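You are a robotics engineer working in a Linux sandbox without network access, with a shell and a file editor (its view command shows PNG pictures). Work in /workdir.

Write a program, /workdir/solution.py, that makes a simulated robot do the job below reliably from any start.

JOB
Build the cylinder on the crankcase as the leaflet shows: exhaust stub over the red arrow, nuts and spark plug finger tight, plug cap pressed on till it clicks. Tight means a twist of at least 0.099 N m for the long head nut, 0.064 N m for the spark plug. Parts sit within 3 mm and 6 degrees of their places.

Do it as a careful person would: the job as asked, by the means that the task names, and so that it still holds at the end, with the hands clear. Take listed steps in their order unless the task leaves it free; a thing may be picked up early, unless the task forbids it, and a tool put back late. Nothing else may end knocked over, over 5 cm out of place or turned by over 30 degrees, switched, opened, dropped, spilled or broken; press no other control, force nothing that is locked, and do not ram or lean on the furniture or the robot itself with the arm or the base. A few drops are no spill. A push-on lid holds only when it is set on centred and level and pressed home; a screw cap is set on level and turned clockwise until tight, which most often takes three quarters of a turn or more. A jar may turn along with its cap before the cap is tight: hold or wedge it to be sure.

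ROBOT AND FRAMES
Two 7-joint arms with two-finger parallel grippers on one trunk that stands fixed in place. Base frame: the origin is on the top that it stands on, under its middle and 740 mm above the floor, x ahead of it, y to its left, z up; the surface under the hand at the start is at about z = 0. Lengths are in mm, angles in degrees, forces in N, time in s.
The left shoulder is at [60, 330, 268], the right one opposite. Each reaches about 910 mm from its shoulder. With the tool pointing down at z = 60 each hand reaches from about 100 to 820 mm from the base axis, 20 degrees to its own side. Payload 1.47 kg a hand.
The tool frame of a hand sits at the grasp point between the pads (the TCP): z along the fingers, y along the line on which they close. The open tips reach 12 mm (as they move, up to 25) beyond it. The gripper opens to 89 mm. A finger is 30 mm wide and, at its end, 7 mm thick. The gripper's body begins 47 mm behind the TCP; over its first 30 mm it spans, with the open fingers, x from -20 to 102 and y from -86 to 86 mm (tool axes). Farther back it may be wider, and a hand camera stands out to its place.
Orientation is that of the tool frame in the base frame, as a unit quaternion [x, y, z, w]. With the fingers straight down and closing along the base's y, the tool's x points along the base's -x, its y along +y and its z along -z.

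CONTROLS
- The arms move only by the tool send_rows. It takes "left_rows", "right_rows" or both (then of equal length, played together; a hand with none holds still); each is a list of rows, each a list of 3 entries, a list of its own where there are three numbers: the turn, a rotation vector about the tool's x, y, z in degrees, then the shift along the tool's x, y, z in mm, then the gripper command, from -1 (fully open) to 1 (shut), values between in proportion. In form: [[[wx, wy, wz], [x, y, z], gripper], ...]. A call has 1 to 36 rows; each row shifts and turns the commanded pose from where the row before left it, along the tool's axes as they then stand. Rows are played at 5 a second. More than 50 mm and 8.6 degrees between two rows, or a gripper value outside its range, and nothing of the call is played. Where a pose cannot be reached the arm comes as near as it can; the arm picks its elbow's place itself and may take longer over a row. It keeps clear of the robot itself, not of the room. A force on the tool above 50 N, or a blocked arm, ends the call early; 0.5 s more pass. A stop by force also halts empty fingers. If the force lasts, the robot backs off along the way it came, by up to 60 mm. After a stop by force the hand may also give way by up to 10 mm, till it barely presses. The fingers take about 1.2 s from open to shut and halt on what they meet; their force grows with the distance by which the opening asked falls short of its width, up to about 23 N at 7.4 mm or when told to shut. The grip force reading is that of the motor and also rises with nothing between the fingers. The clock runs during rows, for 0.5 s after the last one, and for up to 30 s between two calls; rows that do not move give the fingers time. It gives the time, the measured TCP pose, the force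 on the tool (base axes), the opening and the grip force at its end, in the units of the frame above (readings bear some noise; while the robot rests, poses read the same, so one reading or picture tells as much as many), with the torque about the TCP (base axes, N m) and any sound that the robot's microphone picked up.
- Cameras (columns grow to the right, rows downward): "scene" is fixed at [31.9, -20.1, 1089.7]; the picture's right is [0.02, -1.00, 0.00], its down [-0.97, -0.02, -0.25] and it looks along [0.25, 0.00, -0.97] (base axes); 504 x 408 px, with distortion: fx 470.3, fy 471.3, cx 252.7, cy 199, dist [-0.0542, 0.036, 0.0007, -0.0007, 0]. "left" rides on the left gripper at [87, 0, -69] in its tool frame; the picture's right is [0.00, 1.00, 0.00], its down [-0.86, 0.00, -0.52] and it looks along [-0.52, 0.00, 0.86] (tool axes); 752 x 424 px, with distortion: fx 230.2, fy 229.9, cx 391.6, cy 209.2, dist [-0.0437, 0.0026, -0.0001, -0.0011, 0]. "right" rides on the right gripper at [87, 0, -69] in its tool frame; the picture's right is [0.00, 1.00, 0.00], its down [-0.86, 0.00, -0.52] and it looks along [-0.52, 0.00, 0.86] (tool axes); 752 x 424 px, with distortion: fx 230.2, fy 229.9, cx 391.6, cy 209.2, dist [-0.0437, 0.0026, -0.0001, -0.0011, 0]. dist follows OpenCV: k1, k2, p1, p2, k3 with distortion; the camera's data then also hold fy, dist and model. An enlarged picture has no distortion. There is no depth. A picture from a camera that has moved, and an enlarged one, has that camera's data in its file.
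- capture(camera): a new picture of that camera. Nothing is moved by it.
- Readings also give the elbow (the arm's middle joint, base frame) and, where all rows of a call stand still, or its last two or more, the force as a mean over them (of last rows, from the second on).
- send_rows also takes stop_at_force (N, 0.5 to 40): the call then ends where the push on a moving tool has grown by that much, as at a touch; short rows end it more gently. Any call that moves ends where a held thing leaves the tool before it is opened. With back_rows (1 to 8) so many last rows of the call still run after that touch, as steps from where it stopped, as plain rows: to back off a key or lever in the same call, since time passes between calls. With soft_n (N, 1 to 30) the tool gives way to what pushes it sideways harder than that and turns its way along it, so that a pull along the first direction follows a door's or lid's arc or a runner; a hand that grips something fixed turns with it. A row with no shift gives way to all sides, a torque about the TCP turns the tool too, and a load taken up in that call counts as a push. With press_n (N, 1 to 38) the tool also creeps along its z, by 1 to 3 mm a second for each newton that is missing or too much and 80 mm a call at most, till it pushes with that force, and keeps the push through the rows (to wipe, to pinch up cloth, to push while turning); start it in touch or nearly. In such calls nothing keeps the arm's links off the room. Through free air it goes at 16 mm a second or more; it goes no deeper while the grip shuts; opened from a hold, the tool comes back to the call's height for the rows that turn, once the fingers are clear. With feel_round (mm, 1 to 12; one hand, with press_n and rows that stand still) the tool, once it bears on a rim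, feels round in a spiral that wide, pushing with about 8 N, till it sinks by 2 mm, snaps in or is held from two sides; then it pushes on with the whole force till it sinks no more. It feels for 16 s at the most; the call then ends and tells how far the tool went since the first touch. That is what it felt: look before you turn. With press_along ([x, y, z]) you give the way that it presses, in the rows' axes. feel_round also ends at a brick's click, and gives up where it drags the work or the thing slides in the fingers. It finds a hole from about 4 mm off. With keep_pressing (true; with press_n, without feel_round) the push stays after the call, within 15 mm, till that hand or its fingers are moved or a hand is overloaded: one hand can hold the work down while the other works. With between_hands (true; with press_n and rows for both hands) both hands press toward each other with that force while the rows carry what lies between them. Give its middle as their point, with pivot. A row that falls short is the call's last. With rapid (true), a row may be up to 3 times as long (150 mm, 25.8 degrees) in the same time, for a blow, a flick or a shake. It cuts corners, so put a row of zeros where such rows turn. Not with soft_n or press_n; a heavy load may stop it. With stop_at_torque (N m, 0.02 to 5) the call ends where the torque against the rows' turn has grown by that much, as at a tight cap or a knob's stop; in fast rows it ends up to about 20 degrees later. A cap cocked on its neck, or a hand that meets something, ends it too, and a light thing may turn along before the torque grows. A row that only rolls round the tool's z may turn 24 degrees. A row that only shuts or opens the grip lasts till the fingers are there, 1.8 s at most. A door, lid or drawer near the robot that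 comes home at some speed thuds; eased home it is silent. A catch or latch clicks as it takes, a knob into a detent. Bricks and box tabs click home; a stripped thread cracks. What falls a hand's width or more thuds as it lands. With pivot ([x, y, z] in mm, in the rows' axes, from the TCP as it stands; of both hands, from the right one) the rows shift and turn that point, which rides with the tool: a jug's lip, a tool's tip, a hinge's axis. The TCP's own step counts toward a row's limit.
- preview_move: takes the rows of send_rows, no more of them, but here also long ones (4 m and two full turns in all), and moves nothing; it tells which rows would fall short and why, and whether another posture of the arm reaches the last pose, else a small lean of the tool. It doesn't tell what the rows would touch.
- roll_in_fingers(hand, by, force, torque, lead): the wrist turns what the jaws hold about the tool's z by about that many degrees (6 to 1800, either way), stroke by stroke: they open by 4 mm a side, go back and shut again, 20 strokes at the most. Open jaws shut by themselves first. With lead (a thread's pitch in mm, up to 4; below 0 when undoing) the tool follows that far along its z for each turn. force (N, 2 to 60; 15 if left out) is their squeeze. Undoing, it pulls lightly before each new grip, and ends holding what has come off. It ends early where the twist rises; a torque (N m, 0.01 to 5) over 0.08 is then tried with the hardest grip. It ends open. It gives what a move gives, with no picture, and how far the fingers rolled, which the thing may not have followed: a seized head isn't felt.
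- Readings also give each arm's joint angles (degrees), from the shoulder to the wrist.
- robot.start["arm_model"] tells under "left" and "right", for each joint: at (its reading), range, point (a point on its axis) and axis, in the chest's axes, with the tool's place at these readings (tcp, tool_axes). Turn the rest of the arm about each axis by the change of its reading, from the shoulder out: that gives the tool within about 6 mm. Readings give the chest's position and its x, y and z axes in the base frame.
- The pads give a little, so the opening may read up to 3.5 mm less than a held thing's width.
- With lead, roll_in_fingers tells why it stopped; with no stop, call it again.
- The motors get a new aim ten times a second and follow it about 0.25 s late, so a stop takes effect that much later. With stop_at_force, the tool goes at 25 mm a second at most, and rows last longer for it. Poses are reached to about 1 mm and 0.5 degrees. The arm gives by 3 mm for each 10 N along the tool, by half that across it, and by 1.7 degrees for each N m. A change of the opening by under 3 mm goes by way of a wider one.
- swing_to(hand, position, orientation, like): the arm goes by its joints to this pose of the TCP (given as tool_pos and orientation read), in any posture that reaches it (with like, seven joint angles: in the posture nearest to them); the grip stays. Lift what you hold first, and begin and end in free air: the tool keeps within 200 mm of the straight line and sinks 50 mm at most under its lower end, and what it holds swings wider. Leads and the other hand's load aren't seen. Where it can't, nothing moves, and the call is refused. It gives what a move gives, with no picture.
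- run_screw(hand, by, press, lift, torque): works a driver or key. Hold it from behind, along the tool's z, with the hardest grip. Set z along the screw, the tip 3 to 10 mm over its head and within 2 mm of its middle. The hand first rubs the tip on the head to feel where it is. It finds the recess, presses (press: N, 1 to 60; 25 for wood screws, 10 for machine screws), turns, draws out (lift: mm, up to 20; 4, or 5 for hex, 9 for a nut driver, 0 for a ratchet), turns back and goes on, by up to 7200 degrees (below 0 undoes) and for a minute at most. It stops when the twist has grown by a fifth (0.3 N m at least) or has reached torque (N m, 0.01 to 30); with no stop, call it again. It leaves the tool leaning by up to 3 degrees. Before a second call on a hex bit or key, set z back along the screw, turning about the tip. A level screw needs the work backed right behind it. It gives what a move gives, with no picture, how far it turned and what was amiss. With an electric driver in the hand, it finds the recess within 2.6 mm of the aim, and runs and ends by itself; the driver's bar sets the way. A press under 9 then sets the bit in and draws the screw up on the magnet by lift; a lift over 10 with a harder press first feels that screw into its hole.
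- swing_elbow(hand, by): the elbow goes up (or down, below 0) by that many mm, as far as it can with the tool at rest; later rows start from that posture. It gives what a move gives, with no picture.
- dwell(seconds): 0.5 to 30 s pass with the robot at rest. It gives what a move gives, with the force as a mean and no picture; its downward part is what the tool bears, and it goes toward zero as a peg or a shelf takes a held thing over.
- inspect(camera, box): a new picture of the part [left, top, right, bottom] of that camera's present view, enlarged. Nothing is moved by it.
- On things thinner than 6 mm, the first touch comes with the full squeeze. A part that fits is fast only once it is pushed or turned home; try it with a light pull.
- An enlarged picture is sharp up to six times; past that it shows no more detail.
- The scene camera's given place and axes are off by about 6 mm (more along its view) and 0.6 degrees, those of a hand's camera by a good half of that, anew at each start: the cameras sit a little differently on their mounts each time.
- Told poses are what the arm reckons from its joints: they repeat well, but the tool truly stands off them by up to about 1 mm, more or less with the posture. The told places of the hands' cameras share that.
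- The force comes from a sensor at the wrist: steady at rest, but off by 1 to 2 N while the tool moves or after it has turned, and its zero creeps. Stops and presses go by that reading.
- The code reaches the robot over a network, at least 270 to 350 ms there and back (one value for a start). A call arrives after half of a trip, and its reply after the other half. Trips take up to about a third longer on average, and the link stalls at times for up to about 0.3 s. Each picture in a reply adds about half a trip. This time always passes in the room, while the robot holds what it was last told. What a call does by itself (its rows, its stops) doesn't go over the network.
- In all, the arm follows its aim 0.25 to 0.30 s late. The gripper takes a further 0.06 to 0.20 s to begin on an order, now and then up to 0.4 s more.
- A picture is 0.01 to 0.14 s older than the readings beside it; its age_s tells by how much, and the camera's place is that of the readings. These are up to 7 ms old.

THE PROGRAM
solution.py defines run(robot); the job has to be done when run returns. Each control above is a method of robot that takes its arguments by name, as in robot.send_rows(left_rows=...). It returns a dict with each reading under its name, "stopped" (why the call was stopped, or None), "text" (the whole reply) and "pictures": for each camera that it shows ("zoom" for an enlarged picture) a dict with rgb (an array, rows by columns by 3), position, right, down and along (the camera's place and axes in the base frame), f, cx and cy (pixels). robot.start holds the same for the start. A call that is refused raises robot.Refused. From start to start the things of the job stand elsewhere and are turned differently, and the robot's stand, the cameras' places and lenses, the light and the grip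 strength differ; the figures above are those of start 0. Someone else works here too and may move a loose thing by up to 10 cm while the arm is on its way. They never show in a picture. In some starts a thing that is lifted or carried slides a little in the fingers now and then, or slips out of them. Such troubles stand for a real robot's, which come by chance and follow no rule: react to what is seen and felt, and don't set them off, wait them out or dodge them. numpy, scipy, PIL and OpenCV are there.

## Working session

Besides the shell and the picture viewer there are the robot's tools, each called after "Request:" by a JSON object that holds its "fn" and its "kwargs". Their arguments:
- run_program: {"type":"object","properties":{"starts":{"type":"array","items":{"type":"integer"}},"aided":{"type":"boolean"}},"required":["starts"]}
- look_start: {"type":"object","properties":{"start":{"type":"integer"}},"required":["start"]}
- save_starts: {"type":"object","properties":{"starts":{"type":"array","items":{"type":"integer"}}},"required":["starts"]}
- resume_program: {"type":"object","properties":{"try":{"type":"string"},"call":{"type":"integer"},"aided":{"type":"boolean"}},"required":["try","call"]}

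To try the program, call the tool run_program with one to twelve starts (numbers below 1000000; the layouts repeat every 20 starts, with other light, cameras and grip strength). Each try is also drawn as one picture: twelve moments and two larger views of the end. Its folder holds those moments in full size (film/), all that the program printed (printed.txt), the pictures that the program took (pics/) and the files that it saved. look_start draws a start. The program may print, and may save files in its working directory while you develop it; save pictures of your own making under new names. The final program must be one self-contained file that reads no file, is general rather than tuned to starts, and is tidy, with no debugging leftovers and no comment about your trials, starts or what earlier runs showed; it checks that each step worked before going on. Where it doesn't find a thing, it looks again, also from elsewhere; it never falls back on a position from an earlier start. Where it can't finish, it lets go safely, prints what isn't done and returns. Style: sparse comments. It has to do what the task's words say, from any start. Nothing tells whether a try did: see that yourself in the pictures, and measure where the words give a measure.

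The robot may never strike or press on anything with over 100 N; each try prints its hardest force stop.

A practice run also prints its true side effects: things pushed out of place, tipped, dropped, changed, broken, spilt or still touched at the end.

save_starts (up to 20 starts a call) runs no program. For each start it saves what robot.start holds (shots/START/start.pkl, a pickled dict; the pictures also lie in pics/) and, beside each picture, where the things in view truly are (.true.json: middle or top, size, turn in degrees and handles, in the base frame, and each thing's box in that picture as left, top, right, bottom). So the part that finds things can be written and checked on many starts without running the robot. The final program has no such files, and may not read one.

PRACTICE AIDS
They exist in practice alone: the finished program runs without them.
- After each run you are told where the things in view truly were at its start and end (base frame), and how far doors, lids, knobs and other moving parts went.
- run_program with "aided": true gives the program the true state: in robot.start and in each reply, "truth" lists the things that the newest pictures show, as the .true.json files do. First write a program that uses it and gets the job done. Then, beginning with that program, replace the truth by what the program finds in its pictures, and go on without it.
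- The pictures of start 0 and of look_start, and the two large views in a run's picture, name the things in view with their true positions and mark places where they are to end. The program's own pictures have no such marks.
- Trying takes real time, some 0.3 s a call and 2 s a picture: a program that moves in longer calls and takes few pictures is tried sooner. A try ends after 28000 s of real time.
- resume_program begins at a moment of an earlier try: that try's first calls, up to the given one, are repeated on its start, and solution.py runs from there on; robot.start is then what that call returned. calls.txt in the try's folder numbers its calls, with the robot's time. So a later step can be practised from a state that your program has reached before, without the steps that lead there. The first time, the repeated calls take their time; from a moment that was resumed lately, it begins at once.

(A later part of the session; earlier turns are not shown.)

```bash
cd /workdir && wc -l src/*.py && cat src/10_geom.py src/20_models.py
```

```text
  243 src/10_geom.py
   70 src/20_models.py
  256 src/30_vision.py
  269 src/40_arm.py
  147 src/50_parts.py
  173 src/60_scene.py
  171 src/70_plan.py
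  544 src/80_job.py
 1873 total
"""Builds the cylinder on the crankcase with two arms and their hand cameras."""
import re
from collections import namedtuple
from contextlib import suppress
from functools import cached_property, lru_cache
from itertools import product

import cv2
import numpy as np
from scipy.optimize import least_squares
from scipy.spatial.transform import Rotation

X, Y, Z = np.eye(3)


# Geometry. A pose is a 4 x 4 matrix; lengths are in mm, angles in degrees.

def unit(v):
    v = np.asarray(v, float)
    return v / np.maximum(np.linalg.norm(v, axis=-1, keepdims=True), 1e-9)


def norm(v):
    return float(np.linalg.norm(v))


def wrap(angle, period=360):
    return (angle + period / 2) % period - period / 2


def ramp(value, none, full):
    return np.clip((value - none) / (full - none), 0, 1)


def best_of(found):
    return max(found, key=lambda pair: pair[0])


def pose(place=(0, 0, 0), turn=(0, 0, 0)):
    T = np.eye(4)
    T[:3, :3] = Rotation.from_rotvec(np.radians(turn)).as_matrix()
    T[:3, 3] = place
    return T


def spin(axis, angle):
    return pose(turn=axis * angle)


def placed(T, place):
    T = T.copy()
    T[:3, 3] = place
    return T


def shifted(T, by):
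    return placed(T, T[:3, 3] + by)


def apply(T, points):
    return np.asarray(points, float) @ T[:3, :3].T + T[:3, 3]


def inv(T):
    return np.linalg.inv(T)


def turn_of(T):
    return Rotation.from_matrix(T[:3, :3]).as_rotvec(degrees=True)


def heading(v):
    return float(np.degrees(np.arctan2(v[1], v[0])))


def angle_between(a, b):
    return float(np.degrees(np.arccos(np.clip(unit(a) @ unit(b), -1, 1))))


def tilt_of(T):
    return angle_between(T[:3, 2], Z)


def pointed(T, axis=Z):
    """T, turned the shortest way until its z lies along the axis."""
    return placed(spin(unit(np.cross(T[:3, 2], axis)), angle_between(T[:3, 2], axis)) @ T, T[:3, 3])


def apart(A, B):
    return norm((A - B)[:3, 3]), norm(turn_of(inv(A) @ B))


def near(A, B, distance, angle):
    return norm((A - B)[:3, 3]) < distance and apart(A, B)[1] < angle


def between(A, B, share):
    return placed(A @ pose(turn=turn_of(inv(A) @ B) * share), A[:3, 3] + (B - A)[:3, 3] * share)


def stepped(poses, step, turn):
    way = [poses[0]]
    for A, B in zip(poses, poses[1:]):
        count = int(max(np.divide(apart(A, B), (step, turn)))) + 1
        way += [between(A, B, (k + 1) / count) for k in range(count)]
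    return way


def hand_down(place, facing, lean=0):
    """Tool pose with the camera on the side given by facing; lean lifts that side."""
    return pose(place) @ spin(Z, facing) @ spin(X, 180) @ spin(Y, lean)


def ring(radius, sides=32):
    a = np.arange(sides) * 2 * np.pi / sides
    return radius * np.c_[np.cos(a), np.sin(a)]


def lattice(*lines):
    return np.stack(np.meshgrid(*lines, indexing='ij'), -1).astype(float)


def oblong(hx, hy, corner=0):
    a = np.radians(np.linspace(0, 90, 6 if corner else 1))
    return np.vstack([np.c_[sx * (hx - corner) + corner * np.cos(a + k * np.pi / 2),
                            sy * (hy - corner) + corner * np.sin(a + k * np.pi / 2)]
                      for k, (sx, sy) in enumerate(((1, 1), (-1, 1), (-1, -1), (1, -1)))])


class Shape:
    """Convex solids, and edges as rows of (start, end, normal, other normal)."""

    def __init__(self, solids=(), edges=np.zeros((0, 4, 3)), sharp=np.zeros(0, bool)):
        self.solids, self.edges, self.sharp = list(solids), edges, sharp
        self.samples = {}

    def __add__(self, other):
        return Shape(self.solids + other.solids, np.vstack([self.edges, other.edges]),
                     np.r_[self.sharp, other.sharp])

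    def at(self, T):
        R = T[:3, :3].T
        solids = [(apply(T, corners), normals @ R, offsets + normals @ R @ T[:3, 3])
                  for corners, normals, offsets in self.solids]
        edges = self.edges @ R
        edges[:, :2] += T[:3, 3]
        return Shape(solids, edges, self.sharp)

    def copies(self, places):
        return sum((self.at(pose([x, y, 0])) for x, y in places), Shape())

    def plain(self):
        return Shape(self.solids)

    def corners(self):
        return np.vstack([solid[0] for solid in self.solids])

    def hides(self, points, eye):
        hidden = np.zeros(len(points), bool)
        rays = unit(eye - points)
        length = np.linalg.norm(eye - points, axis=1)
        for _, normals, offsets in self.solids:
            slope = rays @ normals.T + 1e-9
            t = (offsets - 0.08 - points @ normals.T) / slope
            enter = np.where(slope < 0, t, 0).max(1).clip(0)
            hidden |= enter < np.minimum(np.where(slope > 0, t, 1e9).min(1), length)
        return hidden

    @cached_property
    def bounds(self):
        return np.array([[corners.min(0), corners.max(0)] for corners, _, _ in self.solids]).reshape(-1, 2, 3)

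    def clearance(self, points, enough=15.0):
        low, high = self.bounds[:, 0] - enough, self.bounds[:, 1] + enough
        for k in np.flatnonzero(((low < points.max(0)) & (high > points.min(0))).all(1)):
            close = points[((points > low[k]) & (points < high[k])).all(1)]
            if len(close):
                _, normals, offsets = self.solids[k]
                enough = min(enough, (close @ normals.T - offsets).max(1).min())
        return enough

    def side_clearance(self, points, enough):
        """The room between the points and the walls of those solids that rise above them."""
        for top, (_, normals, offsets) in zip(self.bounds[:, 1, 2], self.solids):
            low = points[points[:, 2] < top - 0.5]
            enough = (low @ normals[:-2].T - offsets[:-2]).max(1).min(initial=enough)
        return enough

    def tops(self, places):
        tops = np.zeros(len(places))
        for top, (_, normals, offsets) in zip(self.bounds[:, 1, 2], self.solids):
            inside = (np.c_[places, np.full(len(places), top - 0.01)] @ normals.T <= offsets).all(1)
            tops[inside] = np.maximum(tops[inside], top)
        return tops

    def outline(self, eye, step):
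        """Points and tangents of the edges that show from eye."""
        if step not in self.samples:
            along = self.edges[:, 1] - self.edges[:, 0]
            ends = np.r_[0, np.cumsum(np.linalg.norm(along, axis=1))]
            s = np.arange(step / 2, ends[-1], step)
            k = np.searchsorted(ends, s) - 1
            tangents = unit(along)[k]
            self.samples[step] = k, self.edges[k, 0] + tangents * (s - ends[k])[:, None], tangents
        k, points, tangents = self.samples[step]
        front = np.einsum('ijk,ik->ij', self.edges[:, 2:], eye - self.edges[:, 0]) > 0
        shows = np.where(self.sharp, front.any(1), front[:, 0] != front[:, 1])[k]
        shows[shows] = ~self.hides(points[shows], eye)
        return points[shows], tangents[shows]


def prism(section, low, high, taper=1.0, rim=True):
    n = len(section)
    a, b = np.c_[section, np.full(n, low)], np.c_[section * taper, np.full(n, high)]
    a2, b2 = np.roll(a, -1, 0), np.roll(b, -1, 0)
    side, up = unit(np.cross(a2 - a, b - a)), np.tile(Z, (n, 1))
    edges = np.vstack([np.stack([a, a2, side, -up], 1), np.stack([b, b2, side, up], 1),
                       np.stack([a, b, side, np.roll(side, 1, 0)], 1)])
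    solid = np.vstack([a, b]), np.vstack([side, Z, -Z]), np.r_[(side * a).sum(1), high, -low]
    return Shape([solid], edges, np.repeat([rim, rim, n <= 6], n))


def box(x0, x1, y0, y1, z0, z1):
    return prism(np.array([[x1, y1], [x0, y1], [x0, y0], [x1, y0]], float), z0, z1)


def lathe(*profile):
    """A turned part from (height, radius) pairs; only its steps count as sharp."""
    shape = Shape()
    for k, ((z0, r0), (z1, r1)) in enumerate(zip(profile, profile[1:])):
        if z1 > z0:
            piece = prism(ring(r0), z0, z1, r1 / r0)
            piece.sharp[:32] = k == 0 or profile[k - 1][0] == z0
            piece.sharp[32:64] = k + 2 == len(profile) or profile[k + 2][0] == z1
            shape += piece
    return shape


def drawn(loop, height, normal=Z, closed=True):
    a = np.c_[loop, np.full(len(loop), height)]
    n = np.tile(normal, (len(a), 1))
    edges = np.stack([a, np.roll(a, -1, 0), n, n], 1)[:len(a) - (not closed)]
    return Shape((), edges, np.ones(len(edges), bool))


# The things of the job. The crankcase's frame lies on the table, its arrow pointing along -x.

STUDS = np.array([[-29, 29], [29, -29], [29, 29], [-29, -29]], float)
BOARD_TOP, RAIL_TOP, PLATE_TOP, DECK, STUD_TOP = 10.0, 17.0, 20.0, 72.0, 176.0
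ARROW = np.array([[-57, 15], [-70, 0], [-57, -15]], float)

PLATE = prism(oblong(72, 70), BOARD_TOP, PLATE_TOP) + drawn(ARROW, PLATE_TOP + 0.3)
STUD = lathe((DECK, 4), (STUD_TOP - 1.5, 4), (STUD_TOP, 2.6)) + prism(ring(4.1), 159.9, 160.1)
CASTING = (STUD.copies(STUDS)
           + prism(oblong(55, 46), PLATE_TOP, 30).plain()
           + prism(oblong(50, 40), 30, 64, np.array([0.8, 1])).plain()
           + box(-14, 14, -64, 64, 26, 52).plain()
           + prism(oblong(40, 40, 11), 64, DECK).plain() + drawn(oblong(40, 40, 11), DECK)
           + drawn(ring(23), DECK) + drawn(ring(6.2), DECK).copies(STUDS[:2])
           + lathe((DECK, 20), (103, 20), (107, 17)))
CRANKCASE = PLATE + CASTING
WASHER_RESTS, GASKET_RESTS = [(-40, -130 - 55 * k) for k in range(4)], [(-17, 305), (110, 305)]
BOARD = (box(-88, 180, -390, 390, 0, BOARD_TOP) + box(-15, 15, -3.8, 3.8, 0, RAIL_TOP).copies(WASHER_RESTS)
         + box(-32, 32, -2.5, 2.5, 0, RAIL_TOP).copies([(0, 17), (0, -17)]).copies(GASKET_RESTS))
HOLDERS = (box(81, 111, -261, -231, 0, 23) + prism(ring(3.5, 8), 0, 16).copies([(95, -133), (95, -187)])
           + prism(ring(6, 8), 0, 21).copies([(95, -310)]))
LEAFLET = prism(np.array([[-2.0, 0], [200, 0], [149, 265], [-2, 5]]), -210, 210).at(spin(X, 90))
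WALL_AND_BINS = box(435, 600, -900, 900, 0, 900) + box(-330, 210, -900, -560, 0, 110) + box(-115, 205, 475, 800, 0, 110)
TABLE = box(-300, 1000, -1000, 1000, -100, 0)
MAST = box(-40, 76, -29, 29, 78, 104) + prism(ring(53, 12), 0, 80) + box(-75, 10, -18, 18, 100, 900)
ROBOT = MAST + lathe((0, 66), (14, 66), (30, 72), (90, 72), (130, 62), (340, 66)).copies([(60, 330), (60, -330)])


def eared_ring():
    a = np.radians(np.linspace(-90, 90, 13))
    b = np.radians(np.linspace(16.9, 73.1, 8))
    quarter = np.vstack([np.c_[41 + 9 * np.cos(a), 9 * np.sin(a)], 31 * np.c_[np.cos(b), np.sin(b)]])
    return np.vstack([quarter @ spin(Z, -45 - 90 * k)[:2, :2] for k in range(4)])


def bore(radius, low, high):
    return drawn(ring(radius), high) + drawn(ring(radius), low, -Z)


def head_fins():
    half = Shape()
    for y, x0, x1 in ((4, 18, 42.5), (-4, 18, 42.5), (11.7, 15.3, 42.5), (-11.7, 15.3, 42.5),
                      (20, -21, 21), (27.4, -19, 19), (35, -20, 20), (42, -26.5, 26.5)):
        half += box(x0, x1, y - 1, y + 1, 11.7, 23).plain()
        half += drawn(oblong((x1 - x0) / 2, 1) + [(x0 + x1) / 2, y], 23)
    return half + half.at(spin(Z, 180))


DOWEL = lathe((0.1, 5.2), (13.9, 5.2)) + bore(4.4, 0, 14)
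WASHER = lathe((0, 8), (1.6, 8)).plain() + bore(8, 0, 1.6) + bore(4.3, 0, 1.6)
NUT = prism(ring(7.2, 6), 0.1, 19.9) + bore(3.7, 0, 20)
PLUG = (lathe((0, 6.7), (11, 6.7), (11, 9.9), (13, 9.9), (13.1, 9.2), (16.8, 9.2))
        + prism(ring(11.9, 6), 16.8, 25.4)
        + lathe((25.4, 9.6), (27.8, 9.4), (27.8, 6), (54, 5.9), (54, 2.4), (58, 2.4), (60, 3.15), (64, 2.2)))
CAP = (lathe((0, 10.4), (11.9, 10.4), (12.3, 9.5), (12.3, 9.5), (39.6, 9.5), (41.5, 10.3), (47.4, 9.5),
             (50.5, 6.5), (50.5, 6.5), (55.6, 6.5)) + drawn(ring(3.4), 55.6))
BASE_GASKET = (prism(oblong(40, 40, 11), 0, 1).plain() + drawn(oblong(40, 40, 11), 1)
               + drawn(ring(23), 1) + drawn(ring(6.2), 1).copies(STUDS))
HEAD_GASKET = ((prism(ring(31), 0, 1) + prism(ring(9), 0, 1).copies(STUDS)).plain()
               + drawn(eared_ring(), 1) + drawn(ring(20.8), 1) + drawn(ring(4.7), 1).copies(STUDS))
STUB = lathe((42, 14), (52, 14), (52, 16), (60, 16)) + drawn(ring(10.8), 60)
STUB = STUB.at(pose([0, 0, 25.4], -90 * Y))
FINS = ((prism(oblong(40, 40, 12.5), 0, 42, 45 / 40) + prism(oblong(45, 45, 14), 42, 66)).plain()
        + drawn(oblong(44.8, 44.8, 14), 66) + drawn(ring(20.3), 66) + drawn(ring(27), 66)
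        + (drawn(ring(5.9), 66) + drawn(ring(8.1), 66)).copies(STUDS))
BARREL = FINS + STUB
HEAD = (prism(oblong(43.7, 43.7, 13.7), 0, 11.7) + drawn(ring(7.5), 11.7) + head_fins()
        + (prism(ring(9.8), 11.7, 24) + drawn(ring(4.5), 24)).copies(STUDS))
```

```bash
cd /workdir && cat src/40_arm.py src/50_parts.py
```

```text
# The arms.

OPEN, WRIST, FOLDED = 88.8, 247.0, 175.0


def tip_reach(gap):
    return np.sqrt(55 ** 2 - (gap / 2 - 9) ** 2) - 30


@lru_cache(None)
def hand_boxes(gap):
    """The finger boxes and the body boxes of a hand, in its tool frame."""
    y, tip = gap / 2, tip_reach(gap)
    knuckle_y = np.interp(gap, [0, 45, OPEN], [53, 73, 87])
    knuckle_z = np.interp(gap, [0, 45, OPEN], [-34, -44, -60])
    side = [(-15, 15, y, y + 7, tip - 38, tip), (-8, 8, y + 7, y + 13.5, tip - 50, tip - 8),
            (-14, 14, y + 2, y + 20, -50, tip - 38), (-8, 8, y + 13, y + 36, -70, tip - 50),
            (-8, 8, 40, knuckle_y, -90, knuckle_z)]
    both = [b for s in side for b in (s, (s[0], s[1], -s[3], -s[2], s[4], s[5]))]
    return both[:4], both[4:] + [(-25, 25, -51, 51, -80, -46), (-37, 37, -51, 51, -190, -80),
                                 (-58, -30, -20, 20, -120, -78), (74, 114, -14, 14, -102, -61),
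                                 (30, 90, -6, 6, -120, -82)]


@lru_cache(None)
def hand_shape(gap):
    fingers, body = hand_boxes(gap)
    return sum((box(*b).plain() for b in fingers + body[:7]), Shape())


@lru_cache(None)
def hand_points(gap, step=4):
    def skin(limits, spacing):
        low, high = np.array(limits[::2]), np.array(limits[1::2])
        grid = lattice(*(np.linspace(a, b, int((b - a) / spacing) + 2) for a, b in zip(low, high)))
        return grid[((grid == low) | (grid == high)).any(-1)]

    fingers, body = hand_boxes(gap)
    return np.vstack([skin(b, step) for b in fingers]), np.vstack([skin(b, step + 8) for b in body])


class Trouble(Exception):
    """A step did not go as planned."""


class HemmedIn(Trouble):
    """There is no room to grasp a part."""


class OutOfReach(Trouble):
    """The arm's joints did not allow a move."""


class Missing(Exception):
    """A part is nowhere to be seen."""


class Arm:
    def __init__(self, robot, side):
        self.robot, self.side = robot, side
        start = robot.start
        model = start['arm_model'][side]
        chest = pose(start['chest position'])
        chest[:3, :3] = np.array(start['chest axes']).T
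        self.heard_click = False
        self.read(start)
        self.aim, self.grip = self.tool, -1.0
        self.zero, self.limits = np.array(model['at']), np.array(model['range']).T
        self.limits[1, 3] = FOLDED
        self.pivots = apply(chest, model['point'])
        self.axes = unit(np.array(model['axis']) @ chest[:3, :3].T)
        self.zero_tool = placed(self.tool, apply(chest, model['tcp']))
        self.shoulder = self.pivots[0]
        self.outward = np.sign(self.shoulder[1])
        self.lens = start['pictures'][side]
        self.camera = inv(self.tool) @ camera_pose(self.lens)
        self.mount, self.balance = np.eye(4), np.ones(3)
        self.case = self.load = self.held = self.width = self.release = None
        self.way_out = ()
        self.lookout = hand_down([390, self.outward * 210, 400], 0)
        self.beside = hand_down([200, self.outward * 550, 480], self.outward * 30)
        self.behind = hand_down([-260, self.outward * 447, 540], self.outward * 160)

    def read(self, reply):
        self.tool = pose(reply[self.side + '_tool_pos'])
        self.tool[:3, :3] = Rotation.from_quat(reply[self.side + '_orientation']).as_matrix()
        self.gap = reply[self.side + '_finger_gap']
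        self.joints = np.array(reply[self.side + '_joint angles'])
        self.reply = reply
        self.heard_click |= any(line.startswith('heard') and ('snap' in line or 'click' in line)
                                for line in reply['text'].splitlines())
        return reply

    @property
    def place(self):
        return self.tool[:3, 3]

    @property
    def lag(self):
        return (self.aim - self.tool)[:3, 3]

    @property
    def wound(self):
        """How far the last joint is turned clockwise, seen along the fingers."""
        return self.joints[6] * np.sign(self.axes[6] @ self.zero_tool[:3, 2])

    @property
    def twisted(self):
        return abs(self.joints[2]) > 90

    def forward(self, joints):
        T, pivots, axes = np.eye(4), [], []
        turns = Rotation.from_rotvec(self.axes * np.radians(joints - self.zero)[:, None]).as_matrix()
        for R, pivot, axis in zip(turns, self.pivots, self.axes):
            pivots.append(apply(T, pivot))
            axes.append(T[:3, :3] @ axis)
            T = T @ np.vstack([np.c_[R, pivot - R @ pivot], [0, 0, 0, 1]])
        return T @ self.zero_tool, np.array(pivots), np.array(axes)

    def ease(self, joints):
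        """One where all joints are well off their limits, zero where one is at its limit."""
        spare = np.r_[np.minimum(joints - self.limits[0], self.limits[1] - joints), joints[3] - 32, joints[5] - 2]
        return min(1, *spare / [10, 10, 10, 4, 10, 10, 14, 10, 10])

    def posture(self, T, ease=0):
        """Joint angles for T with the elbow up, or None if that is out of reach."""
        wrist = apply(T, -WRIST * Z) - self.shoulder
        joints = np.array([heading(wrist) * self.axes[0, 2], -10, 0, 130, 0, 60, 0])
        now, _, axes = self.forward(joints)
        joints[6] = np.degrees(np.arctan2(np.cross(now[:3, 0], T[:3, 0]) @ axes[6], now[:3, 0] @ T[:3, 0]))
        for _ in range(30):
            now, pivots, axes = self.forward(joints)
            miss = np.r_[(T - now)[:3, 3], 200 * np.radians(turn_of(T @ inv(now)))]
            if norm(miss) < 0.3:
                joints[6] = wrap(joints[6])
                return joints if self.ease(joints) >= ease else None
            J = np.vstack([np.cross(axes, now[:3, 3] - pivots).T, 200 * axes.T])
            J[:, 2] = 0
            step = np.degrees(np.linalg.solve(J.T @ J + 20 * np.eye(7), J.T @ miss))
            joints += step * min(1, 20 / np.abs(step).max())
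        return None

    def limbs(self, joints):
        """Points along the middle of the forearm and the wrist."""
        T, pivots, _ = self.forward(joints)
        knots = [pivots[3], pivots[5], apply(T, -WRIST * Z), apply(T, -190 * Z)]
        return np.vstack([np.linspace(a, b, 6) for a, b in zip(knots, knots[1:])])

    def polar(self, T):
        """Radius, height and bearing about the shoulder; the wrist's bearing, its roll and its lean."""
        out = T[:3, 3] - self.shoulder
        upright = pointed(T, -Z)
        away = heading(apply(T, -WRIST * Z) - self.shoulder)
        return np.r_[norm(out[:2]), out[2], heading(out), away, wrap(heading(upright[:3, 0]) - away),
                     turn_of(T @ inv(upright))]

    def roll(self, T):
        return self.polar(T)[4]

    def arc(self, A, B):
        """Poses from A to B round the shoulder; the wrist rolls on its own, which leaves the elbow in place."""
        a, b = self.polar(A), self.polar(B)
        turn = np.hypot(b[3] - a[3], norm((b - a)[5:]))
        length = np.hypot(norm((b - a)[:2]), max(a[0], b[0]) * np.radians(b[2] - a[2]))
        way = np.linspace(a, b, int(max(length / 44, turn / 8.2)) + 2)
        rolls, half = np.linspace(a[4], b[4], int(abs(b[4] - a[4]) / 23) + 2), len(way) // 2
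        steps = ([(q, a[4]) for q in way[:half]] + [(way[half], roll) for roll in rolls]
                 + [(q, b[4]) for q in way[half + 1:]])
        return [pose(self.shoulder + apply(spin(Z, q[2]), [q[0], 0, q[1]]), q[5:]) @ hand_down(0, q[3] + roll)
                for q, roll in steps]

    def rows(self, poses, step=45):
        rows = []
        for A, B in zip([self.aim, *poses], poses):
            only_rolls = np.allclose(A[:, 2:], B[:, 2:], 0, 1e-8)
            way = stepped([A, B], step, 23.5 if only_rolls else 8.4)
            changes = [inv(C) @ D for C, D in zip(way, way[1:])]
            rows += [self.row(turn_of(change), change[:3, 3]) for change in changes]
        return rows

    def row(self, turn=(0, 0, 0), shift=(0, 0, 0)):
        return [[round(float(v), 4) for v in turn], [round(float(v), 4) for v in shift], self.grip]

    def send(self, rows, **options):
        """Plays the rows; tells whether they ran to their end."""
        for k in range(0, len(rows), 36):
            reply = self.read(self.robot.send_rows(**{self.side + '_rows': rows[k:k + 36]}, **options))
            for turn, shift, _ in rows[k:k + 36]:
                self.aim = self.aim @ pose(shift, turn)
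            ended = reply['stopped'] or 'out of reach' in reply['text'] or 'press_n' in options
            if not ended and not near(self.aim, self.tool, 3, 2):
                self.read(self.robot.dwell(seconds=0.7))
            if ended or not near(self.aim, self.tool, 10, 3):
                self.aim = self.tool
                return False
        return True

    def reaches(self, way, opening):
        """Whether the robot would let the hand go down this way."""
        high = [placed(T, [*T[:2, 3], 270]) for T in (self.aim, way[0])]
        poses = [self.aim, *self.arc(*high)[:-1:3], *way]
        changes = [inv(A) @ B for A, B in zip(poses, poses[1:])]
        rows = [self.row(turn_of(change), change[:3, 3])[:2] + [1 - 2 * opening / OPEN] for change in changes]
        text = self.robot.preview_move(**{self.side + '_rows': rows})['text']
        return all(int(row) <= len(rows) - len(way) for row in re.findall(r'\d+', text.split('(')[0]))

    def move(self, *poses, step=45):
        if not self.send(self.rows(poses + poses[-1:], step)):
            reason = self.reply['stopped']
            raise Trouble(f'the {self.side} arm {reason}') if reason else OutOfReach(f'the {self.side} arm fell short')
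        if norm(self.lag) > 1.5:
            # Rows are steps along the tool's axes, so a small error in its turn adds up over a long way.
            self.aim = placed(self.aim, self.place)

    def feel(self, *poses, force):
        """Moves gently; tells whether it got there without a touch."""
        return self.send(self.rows(poses, 4.9), stop_at_force=force)

    def push(self, rows, force, **options):
        self.send([self.row()] * rows, press_n=force, press_along=(-self.aim[2, :3]).tolist(), **options)

    def withdraw(self):
        self.move(*self.way_out, step=20)
        self.way_out = ()

    def holding(self):
        return min(self.width, self.load.kind.pinch.width) - 3.5 < self.gap < self.width + 3.5

    def check_hold(self):
        if not self.holding():
            raise Trouble(f'the {self.load.kind.name} slipped from the fingers')

    def set_opening(self, gap):
        self.grip = float(np.clip(1 - 2 * gap / OPEN, -1, 1))

    def open_to(self, gap):
        self.set_opening(gap)
        self.send([self.row()] * 2)

    def swing(self, T):
        self.read(self.robot.swing_to(hand=self.side, position=T[:3, 3].tolist(),
                                      orientation=Rotation.from_matrix(T[:3, :3]).as_quat().tolist(),
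                                      like=self.posture(T).tolist()))
        self.aim = T if near(T, self.tool, 3, 2) else self.tool

    def raise_elbow(self):
        upright = self.posture(self.aim)
        sag = 0 if upright is None else (self.forward(upright)[1] - self.forward(self.joints)[1])[3, 2]
        if sag > 25:
            self.read(self.robot.swing_elbow(hand=self.side, by=float(sag)))

    def picture(self, frame=(140, 0, 640, 282)):
        zoom = self.robot.inspect(camera=self.side, box=[int(round(v)) for v in frame])['pictures']['zoom']
        self.tool = camera_pose(zoom) @ inv(self.camera)
        return View(zoom, self.mount, hand_shape(round(self.gap)).at(self.tool), self.balance)

    def look(self, point, radius):
        """An enlarged picture of what lies within radius of the point."""
        local = apply(inv(self.tool @ self.camera @ self.mount), point)
        depth = max(local[2], 20)
        flat = local[:2] / depth
        size = np.array(self.lens['rgb'].shape[1::-1])
        share = self.lens['f'] * radius / depth * np.hypot(1, flat[1]) / size[1]
        half = size * np.clip(share, 1 / 12, 1 / 2)
        flat *= 1 + self.lens['dist'][0] * min(flat @ flat, 4)
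        middle = np.clip(self.lens['f'] * flat + [self.lens['cx'], self.lens['cy']], half, size - half)
        return self.picture(np.r_[middle - half, middle + half])


# The kinds of parts: how each looks, is held and goes on.

Grip = namedtuple('Grip', 'hand width opening cost use')
Pinch = namedtuple('Pinch', 'offset heights width openings turns')
Lying = namedtuple('Lying', 'height tilts station width')
Scoop = namedtuple('Scoop', 'width opening asked leans')
Thread = namedtuple('Thread', 'hold strokes torque')
Fitting = namedtuple('Fitting', 'mouth through end force')


def pinching(point, facing, lean, width, aside=0):
    """The tool pose with the fingertips at the point, shifted aside along their edge."""
    return hand_down(point, facing, lean) @ pose([aside, 0, -tip_reach(width)])


class Kind:
    """fitting gives the heights of the part's foot where it meets its guide, is on it and is let go."""

    def __init__(self, name, shape, cue, period, places, level, fitting, pinch, lying=None, scoop=None):
        self.name, self.shape, self.cue, self.period = name, shape, cue, period
        self.seats = [pose([x, y, level]) for x, y in places]
        self.fitting, self.pinch, self.lying, self.scoop = fitting, pinch, lying, scoop
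        corners = shape.corners()
        self.height = round(corners[:, 2].max() + corners[:, 2].min(), 1)
        self.middle = Z * self.height / 2
        self.girth = np.linalg.norm(corners[:, :2], axis=1).max()
        self.radius = np.linalg.norm(corners - self.middle, axis=1).max()
        self.large, self.thin, self.reversible = self.girth > 30, self.height < 2, self.height < 21
        self.likely = 0.65 if self.thin else 0.45
        section = cv2.approxPolyDP(cv2.convexHull(np.float32(corners[:, :2])), 0.5, True)[:, 0].astype(float)
        self.hull = prism(section, 0, self.height).plain()
        rim = np.vstack([np.linspace(a, b, int(norm(b - a) / 12) + 1, endpoint=False)
                         for a, b in zip(section, np.roll(section, -1, 0))])
        self.skin = np.vstack([np.c_[rim, np.full(len(rim), z)] for z in np.linspace(0, self.height, 4)])

    def slack(self, slack):
        return slack if self.period else slack[:5] + (0.001,)

    def centred(self, T, centre):
        return placed(T, centre) @ pose(-self.middle)

    def attitudes(self):
        """The ways in which it may rest, as (turns, height of its middle)."""
        period = 90 if self.period == 360 else self.period
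        yield [spin(Z, yaw) for yaw in np.arange(0, period or 1, 7.5 if self.large else 15)], self.height / 2
        if self.lying:
            yaws = range(0, 180, 15) if self.reversible else range(0, 360, 10)
            for tilt in self.lying.tilts:
                yield ([spin(Z, yaw) @ spin(X, tilt) for yaw in yaws],
                       self.lying.height + max(0, np.cos(np.radians(tilt))) * self.height / 3)

    def lies(self, T):
        return self.lying is not None and tilt_of(T) > 35

    def grips(self, T):
        """Ways to hold it at T: fit for its seat, to stand it up, only to shift it, or to scoop it up."""
        return [*self.side_grips(T), *self.end_grips(T)] if self.lies(T) else self.standing_grips + self.scoops

    @cached_property
    def standing_grips(self):
        offset, heights, width, openings, turns = self.pinch
        leans = (0, 20, -20, -30, 35, -37, 45) if self.lying else (0, 10, -10, 20, -20, 28, -28, 38)
        stances = [(lean, 3 * np.sign(lean) + 0.22 * lean, (40 + abs(lean) / 5) * bool(lean)) for lean in leans]
        if not self.large:
            stances += [(0, 9, 18), (0, -9, 18), (0, 12, 25), (0, -12, 25)]
        if self.lying:
            stances += [(15, -9, 55), (-15, 9, 55), (-20, 5, 55), (-24, 0, 55)]
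        if self.thin:
            stances += [(30, 14, 55), (-30, -14, 55)]
        grips = []
        for lean, aside, awkward in stances:
            use = 'stand' if abs(lean) > (0 if self.lying else 28) else 'fit'
            for turn, side, height, opening in product(ROUND if lean and self.lying else turns,
                                                       (90, -90) if offset else [0], heights, openings):
                hand = spin(Z, turn) @ pinching([offset, 0, height], side, lean, width, aside)
                cost = awkward + 4 * heights.index(height) + 3 * openings.index(opening) + 8 * (turn not in turns)
                grips.append(Grip(hand, width, opening, cost, use))
        return grips

    @cached_property
    def scoops(self):
        """Only the corners of the fingers get at a thin part that lies flat."""
        width, opening, _, leans = self.scoop or Scoop(0, 0, 0, ())
        return [Grip(pinching(Z * height, turn, lean, width, 15 * np.sign(lean)), width, opening,
                     70 + 15 * leans.index(lean) + 10 * height, 'scoop')
                for turn, lean, height in product(self.pinch.turns, leans, (0, 1.5))]

    def side_grips(self, T):
        width, station = self.lying.width, self.lying.station - self.height / 2
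        for end, depth, spare, slide in product((1, -1), (7.5, 5.5, 4.3), (14, 7), (0, 1, -1, 1.5, -1.5, 2, -2)):
            axis, below = end * T[:3, 2], apply(T, self.middle) - depth * Z
            cost = (7.5 - depth) * 2 + (14 - spare) / 2 + 12 * abs(slide)
            uses = [('shift', lean) for lean in (0, 18, -18, 35)]
            if end > 0 or self.reversible:
                uses += [('stand', lean) for lean in (-20, -25, -30, -35, 50, 60, 67)]
            for use, lean in uses:
                along = station * (use == 'stand' if self.reversible else end)
                along += depth / np.tan(np.radians(2 * abs(lean))) + 4 * slide if lean else 9.5 * slide
                hand = pinching(below + along * axis, heading(axis) + 180 * (lean > 0), lean, width, 15 * np.sign(lean))
                yield Grip(inv(T) @ hand, width, width + spare, cost + 5 * (lean > 0) + 60 * (use == 'shift'), use)

    def end_grips(self, T):
        """From end to end or, for a short part, from corner to corner."""
        turns = range(0, 360, 18 if self.reversible else 180) if abs(T[2, 2]) < 0.2 else ()
        for turn, lean, spare, slide in product(turns, (0, 20, -20, -30, -37, 35, 50), (14, 7), (0, 1, -1, 1.5)):
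            width = round(np.abs(spin(Z, turn)[0, :2]) @ [self.height, self.lying.width])
            aside = 8 * slide if lean == 0 else np.sign(lean) * (3 + 4 * slide) + 0.2 * lean
            overhang = (15 - np.sign(lean) * aside) * np.sin(np.radians(abs(lean)))
            below = apply(T, self.middle) + Z * (1.8 + overhang - self.lying.height)
            hand = pinching(below, heading(T[:3, 2]) + 90 + turn, lean, width, aside)
            cost = 66 + abs(lean) / 5 + (14 - spare) / 2 + 8 * abs(slide) + abs(wrap(turn, 180)) / 6
            if turn % 180 != 90 and overhang < 5:
                yield Grip(inv(T) @ hand, width, width + spare, cost, 'shift')


class Part:
    def __init__(self, kind, T):
        self.kind, self.pose, self.tries = kind, T, 0

    @property
    def centre(self):
        return apply(self.pose, self.kind.middle)


MIDDLE, SQUARE, ROUND = [(0, 0)], range(0, 360, 90), range(0, 360, 15)
dowel = Kind('dowel', DOWEL, 'dark', 0, STUDS[:2], 65, Fitting(STUD_TOP, 135, 104, 5),
             Pinch(0, (4, 7), 10.8, (24, 17), ROUND), Lying(5.4, [90], 9, 10.8))
base_gasket = Kind('base gasket', BASE_GASKET, 'green', 90, MIDDLE, 72, Fitting(STUD_TOP, 150, 121, 3.5),
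                   Pinch(0, (-4.5, -2.8), 80, (OPEN,), SQUARE), scoop=Scoop(80, OPEN, 74, (45, 35, -35)))
barrel = Kind('barrel', BARREL, 'pale', 360, MIDDLE, 73, Fitting(STUD_TOP, 75.5, 71, 12),
              Pinch(30, (44,), 30, (42, 37), SQUARE))
head_gasket = Kind('head gasket', HEAD_GASKET, 'copper', 90, MIDDLE, 139, Fitting(STUD_TOP, 155, 144, 3),
                   Pinch(0, (-4.5, -2.8), 62, (74, 68), SQUARE), scoop=Scoop(31, 20, 31, (15, 25, -15, -25)))
head = Kind('head', HEAD, 'pale', 180, MIDDLE, 140, Fitting(STUD_TOP, 142.5, 138.5, 10),
            Pinch(29, (14.5,), 28, (38, 34), (0, 180)))
washer = Kind('washer', WASHER, 'pale', 0, STUDS, 164, Fitting(STUD_TOP, 172, 168.5, 2.5),
              Pinch(0, (-4, -2.8), 16, (28, 22), ROUND), scoop=Scoop(16, 28, 10, (35, 45, -35)))
nut = Kind('nut', NUT, 'brass', 60, STUDS, 165.6, Fitting(STUD_TOP, 174.7, 170, 4),
           Pinch(0, (6, 11), 12.8, (27, 20), range(0, 360, 60)), Lying(6.5, [90], 14, 14.8))
plug = Kind('spark plug', PLUG, 'pale', 60, MIDDLE, 141, Fitting(152, 150, 145, 5),
            Pinch(0, (32,), 12, (28, 20), ROUND), Lying(9, [99, 74], 24, 22.5))
cap = Kind('plug cap', CAP, 'red', 0, MIDDLE, 168.5, Fitting(195, 175, 166, 5),
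           Pinch(0, (24,), 19.6, (35, 28), ROUND), Lying(10, [90, 68], 31, 19.6))
STEPS = dowel, base_gasket, barrel, head_gasket, head, washer, nut, plug, cap
THREADS = {nut: Thread(11, 6, 0.15), plug: Thread(37, 5, 0.1)}
```

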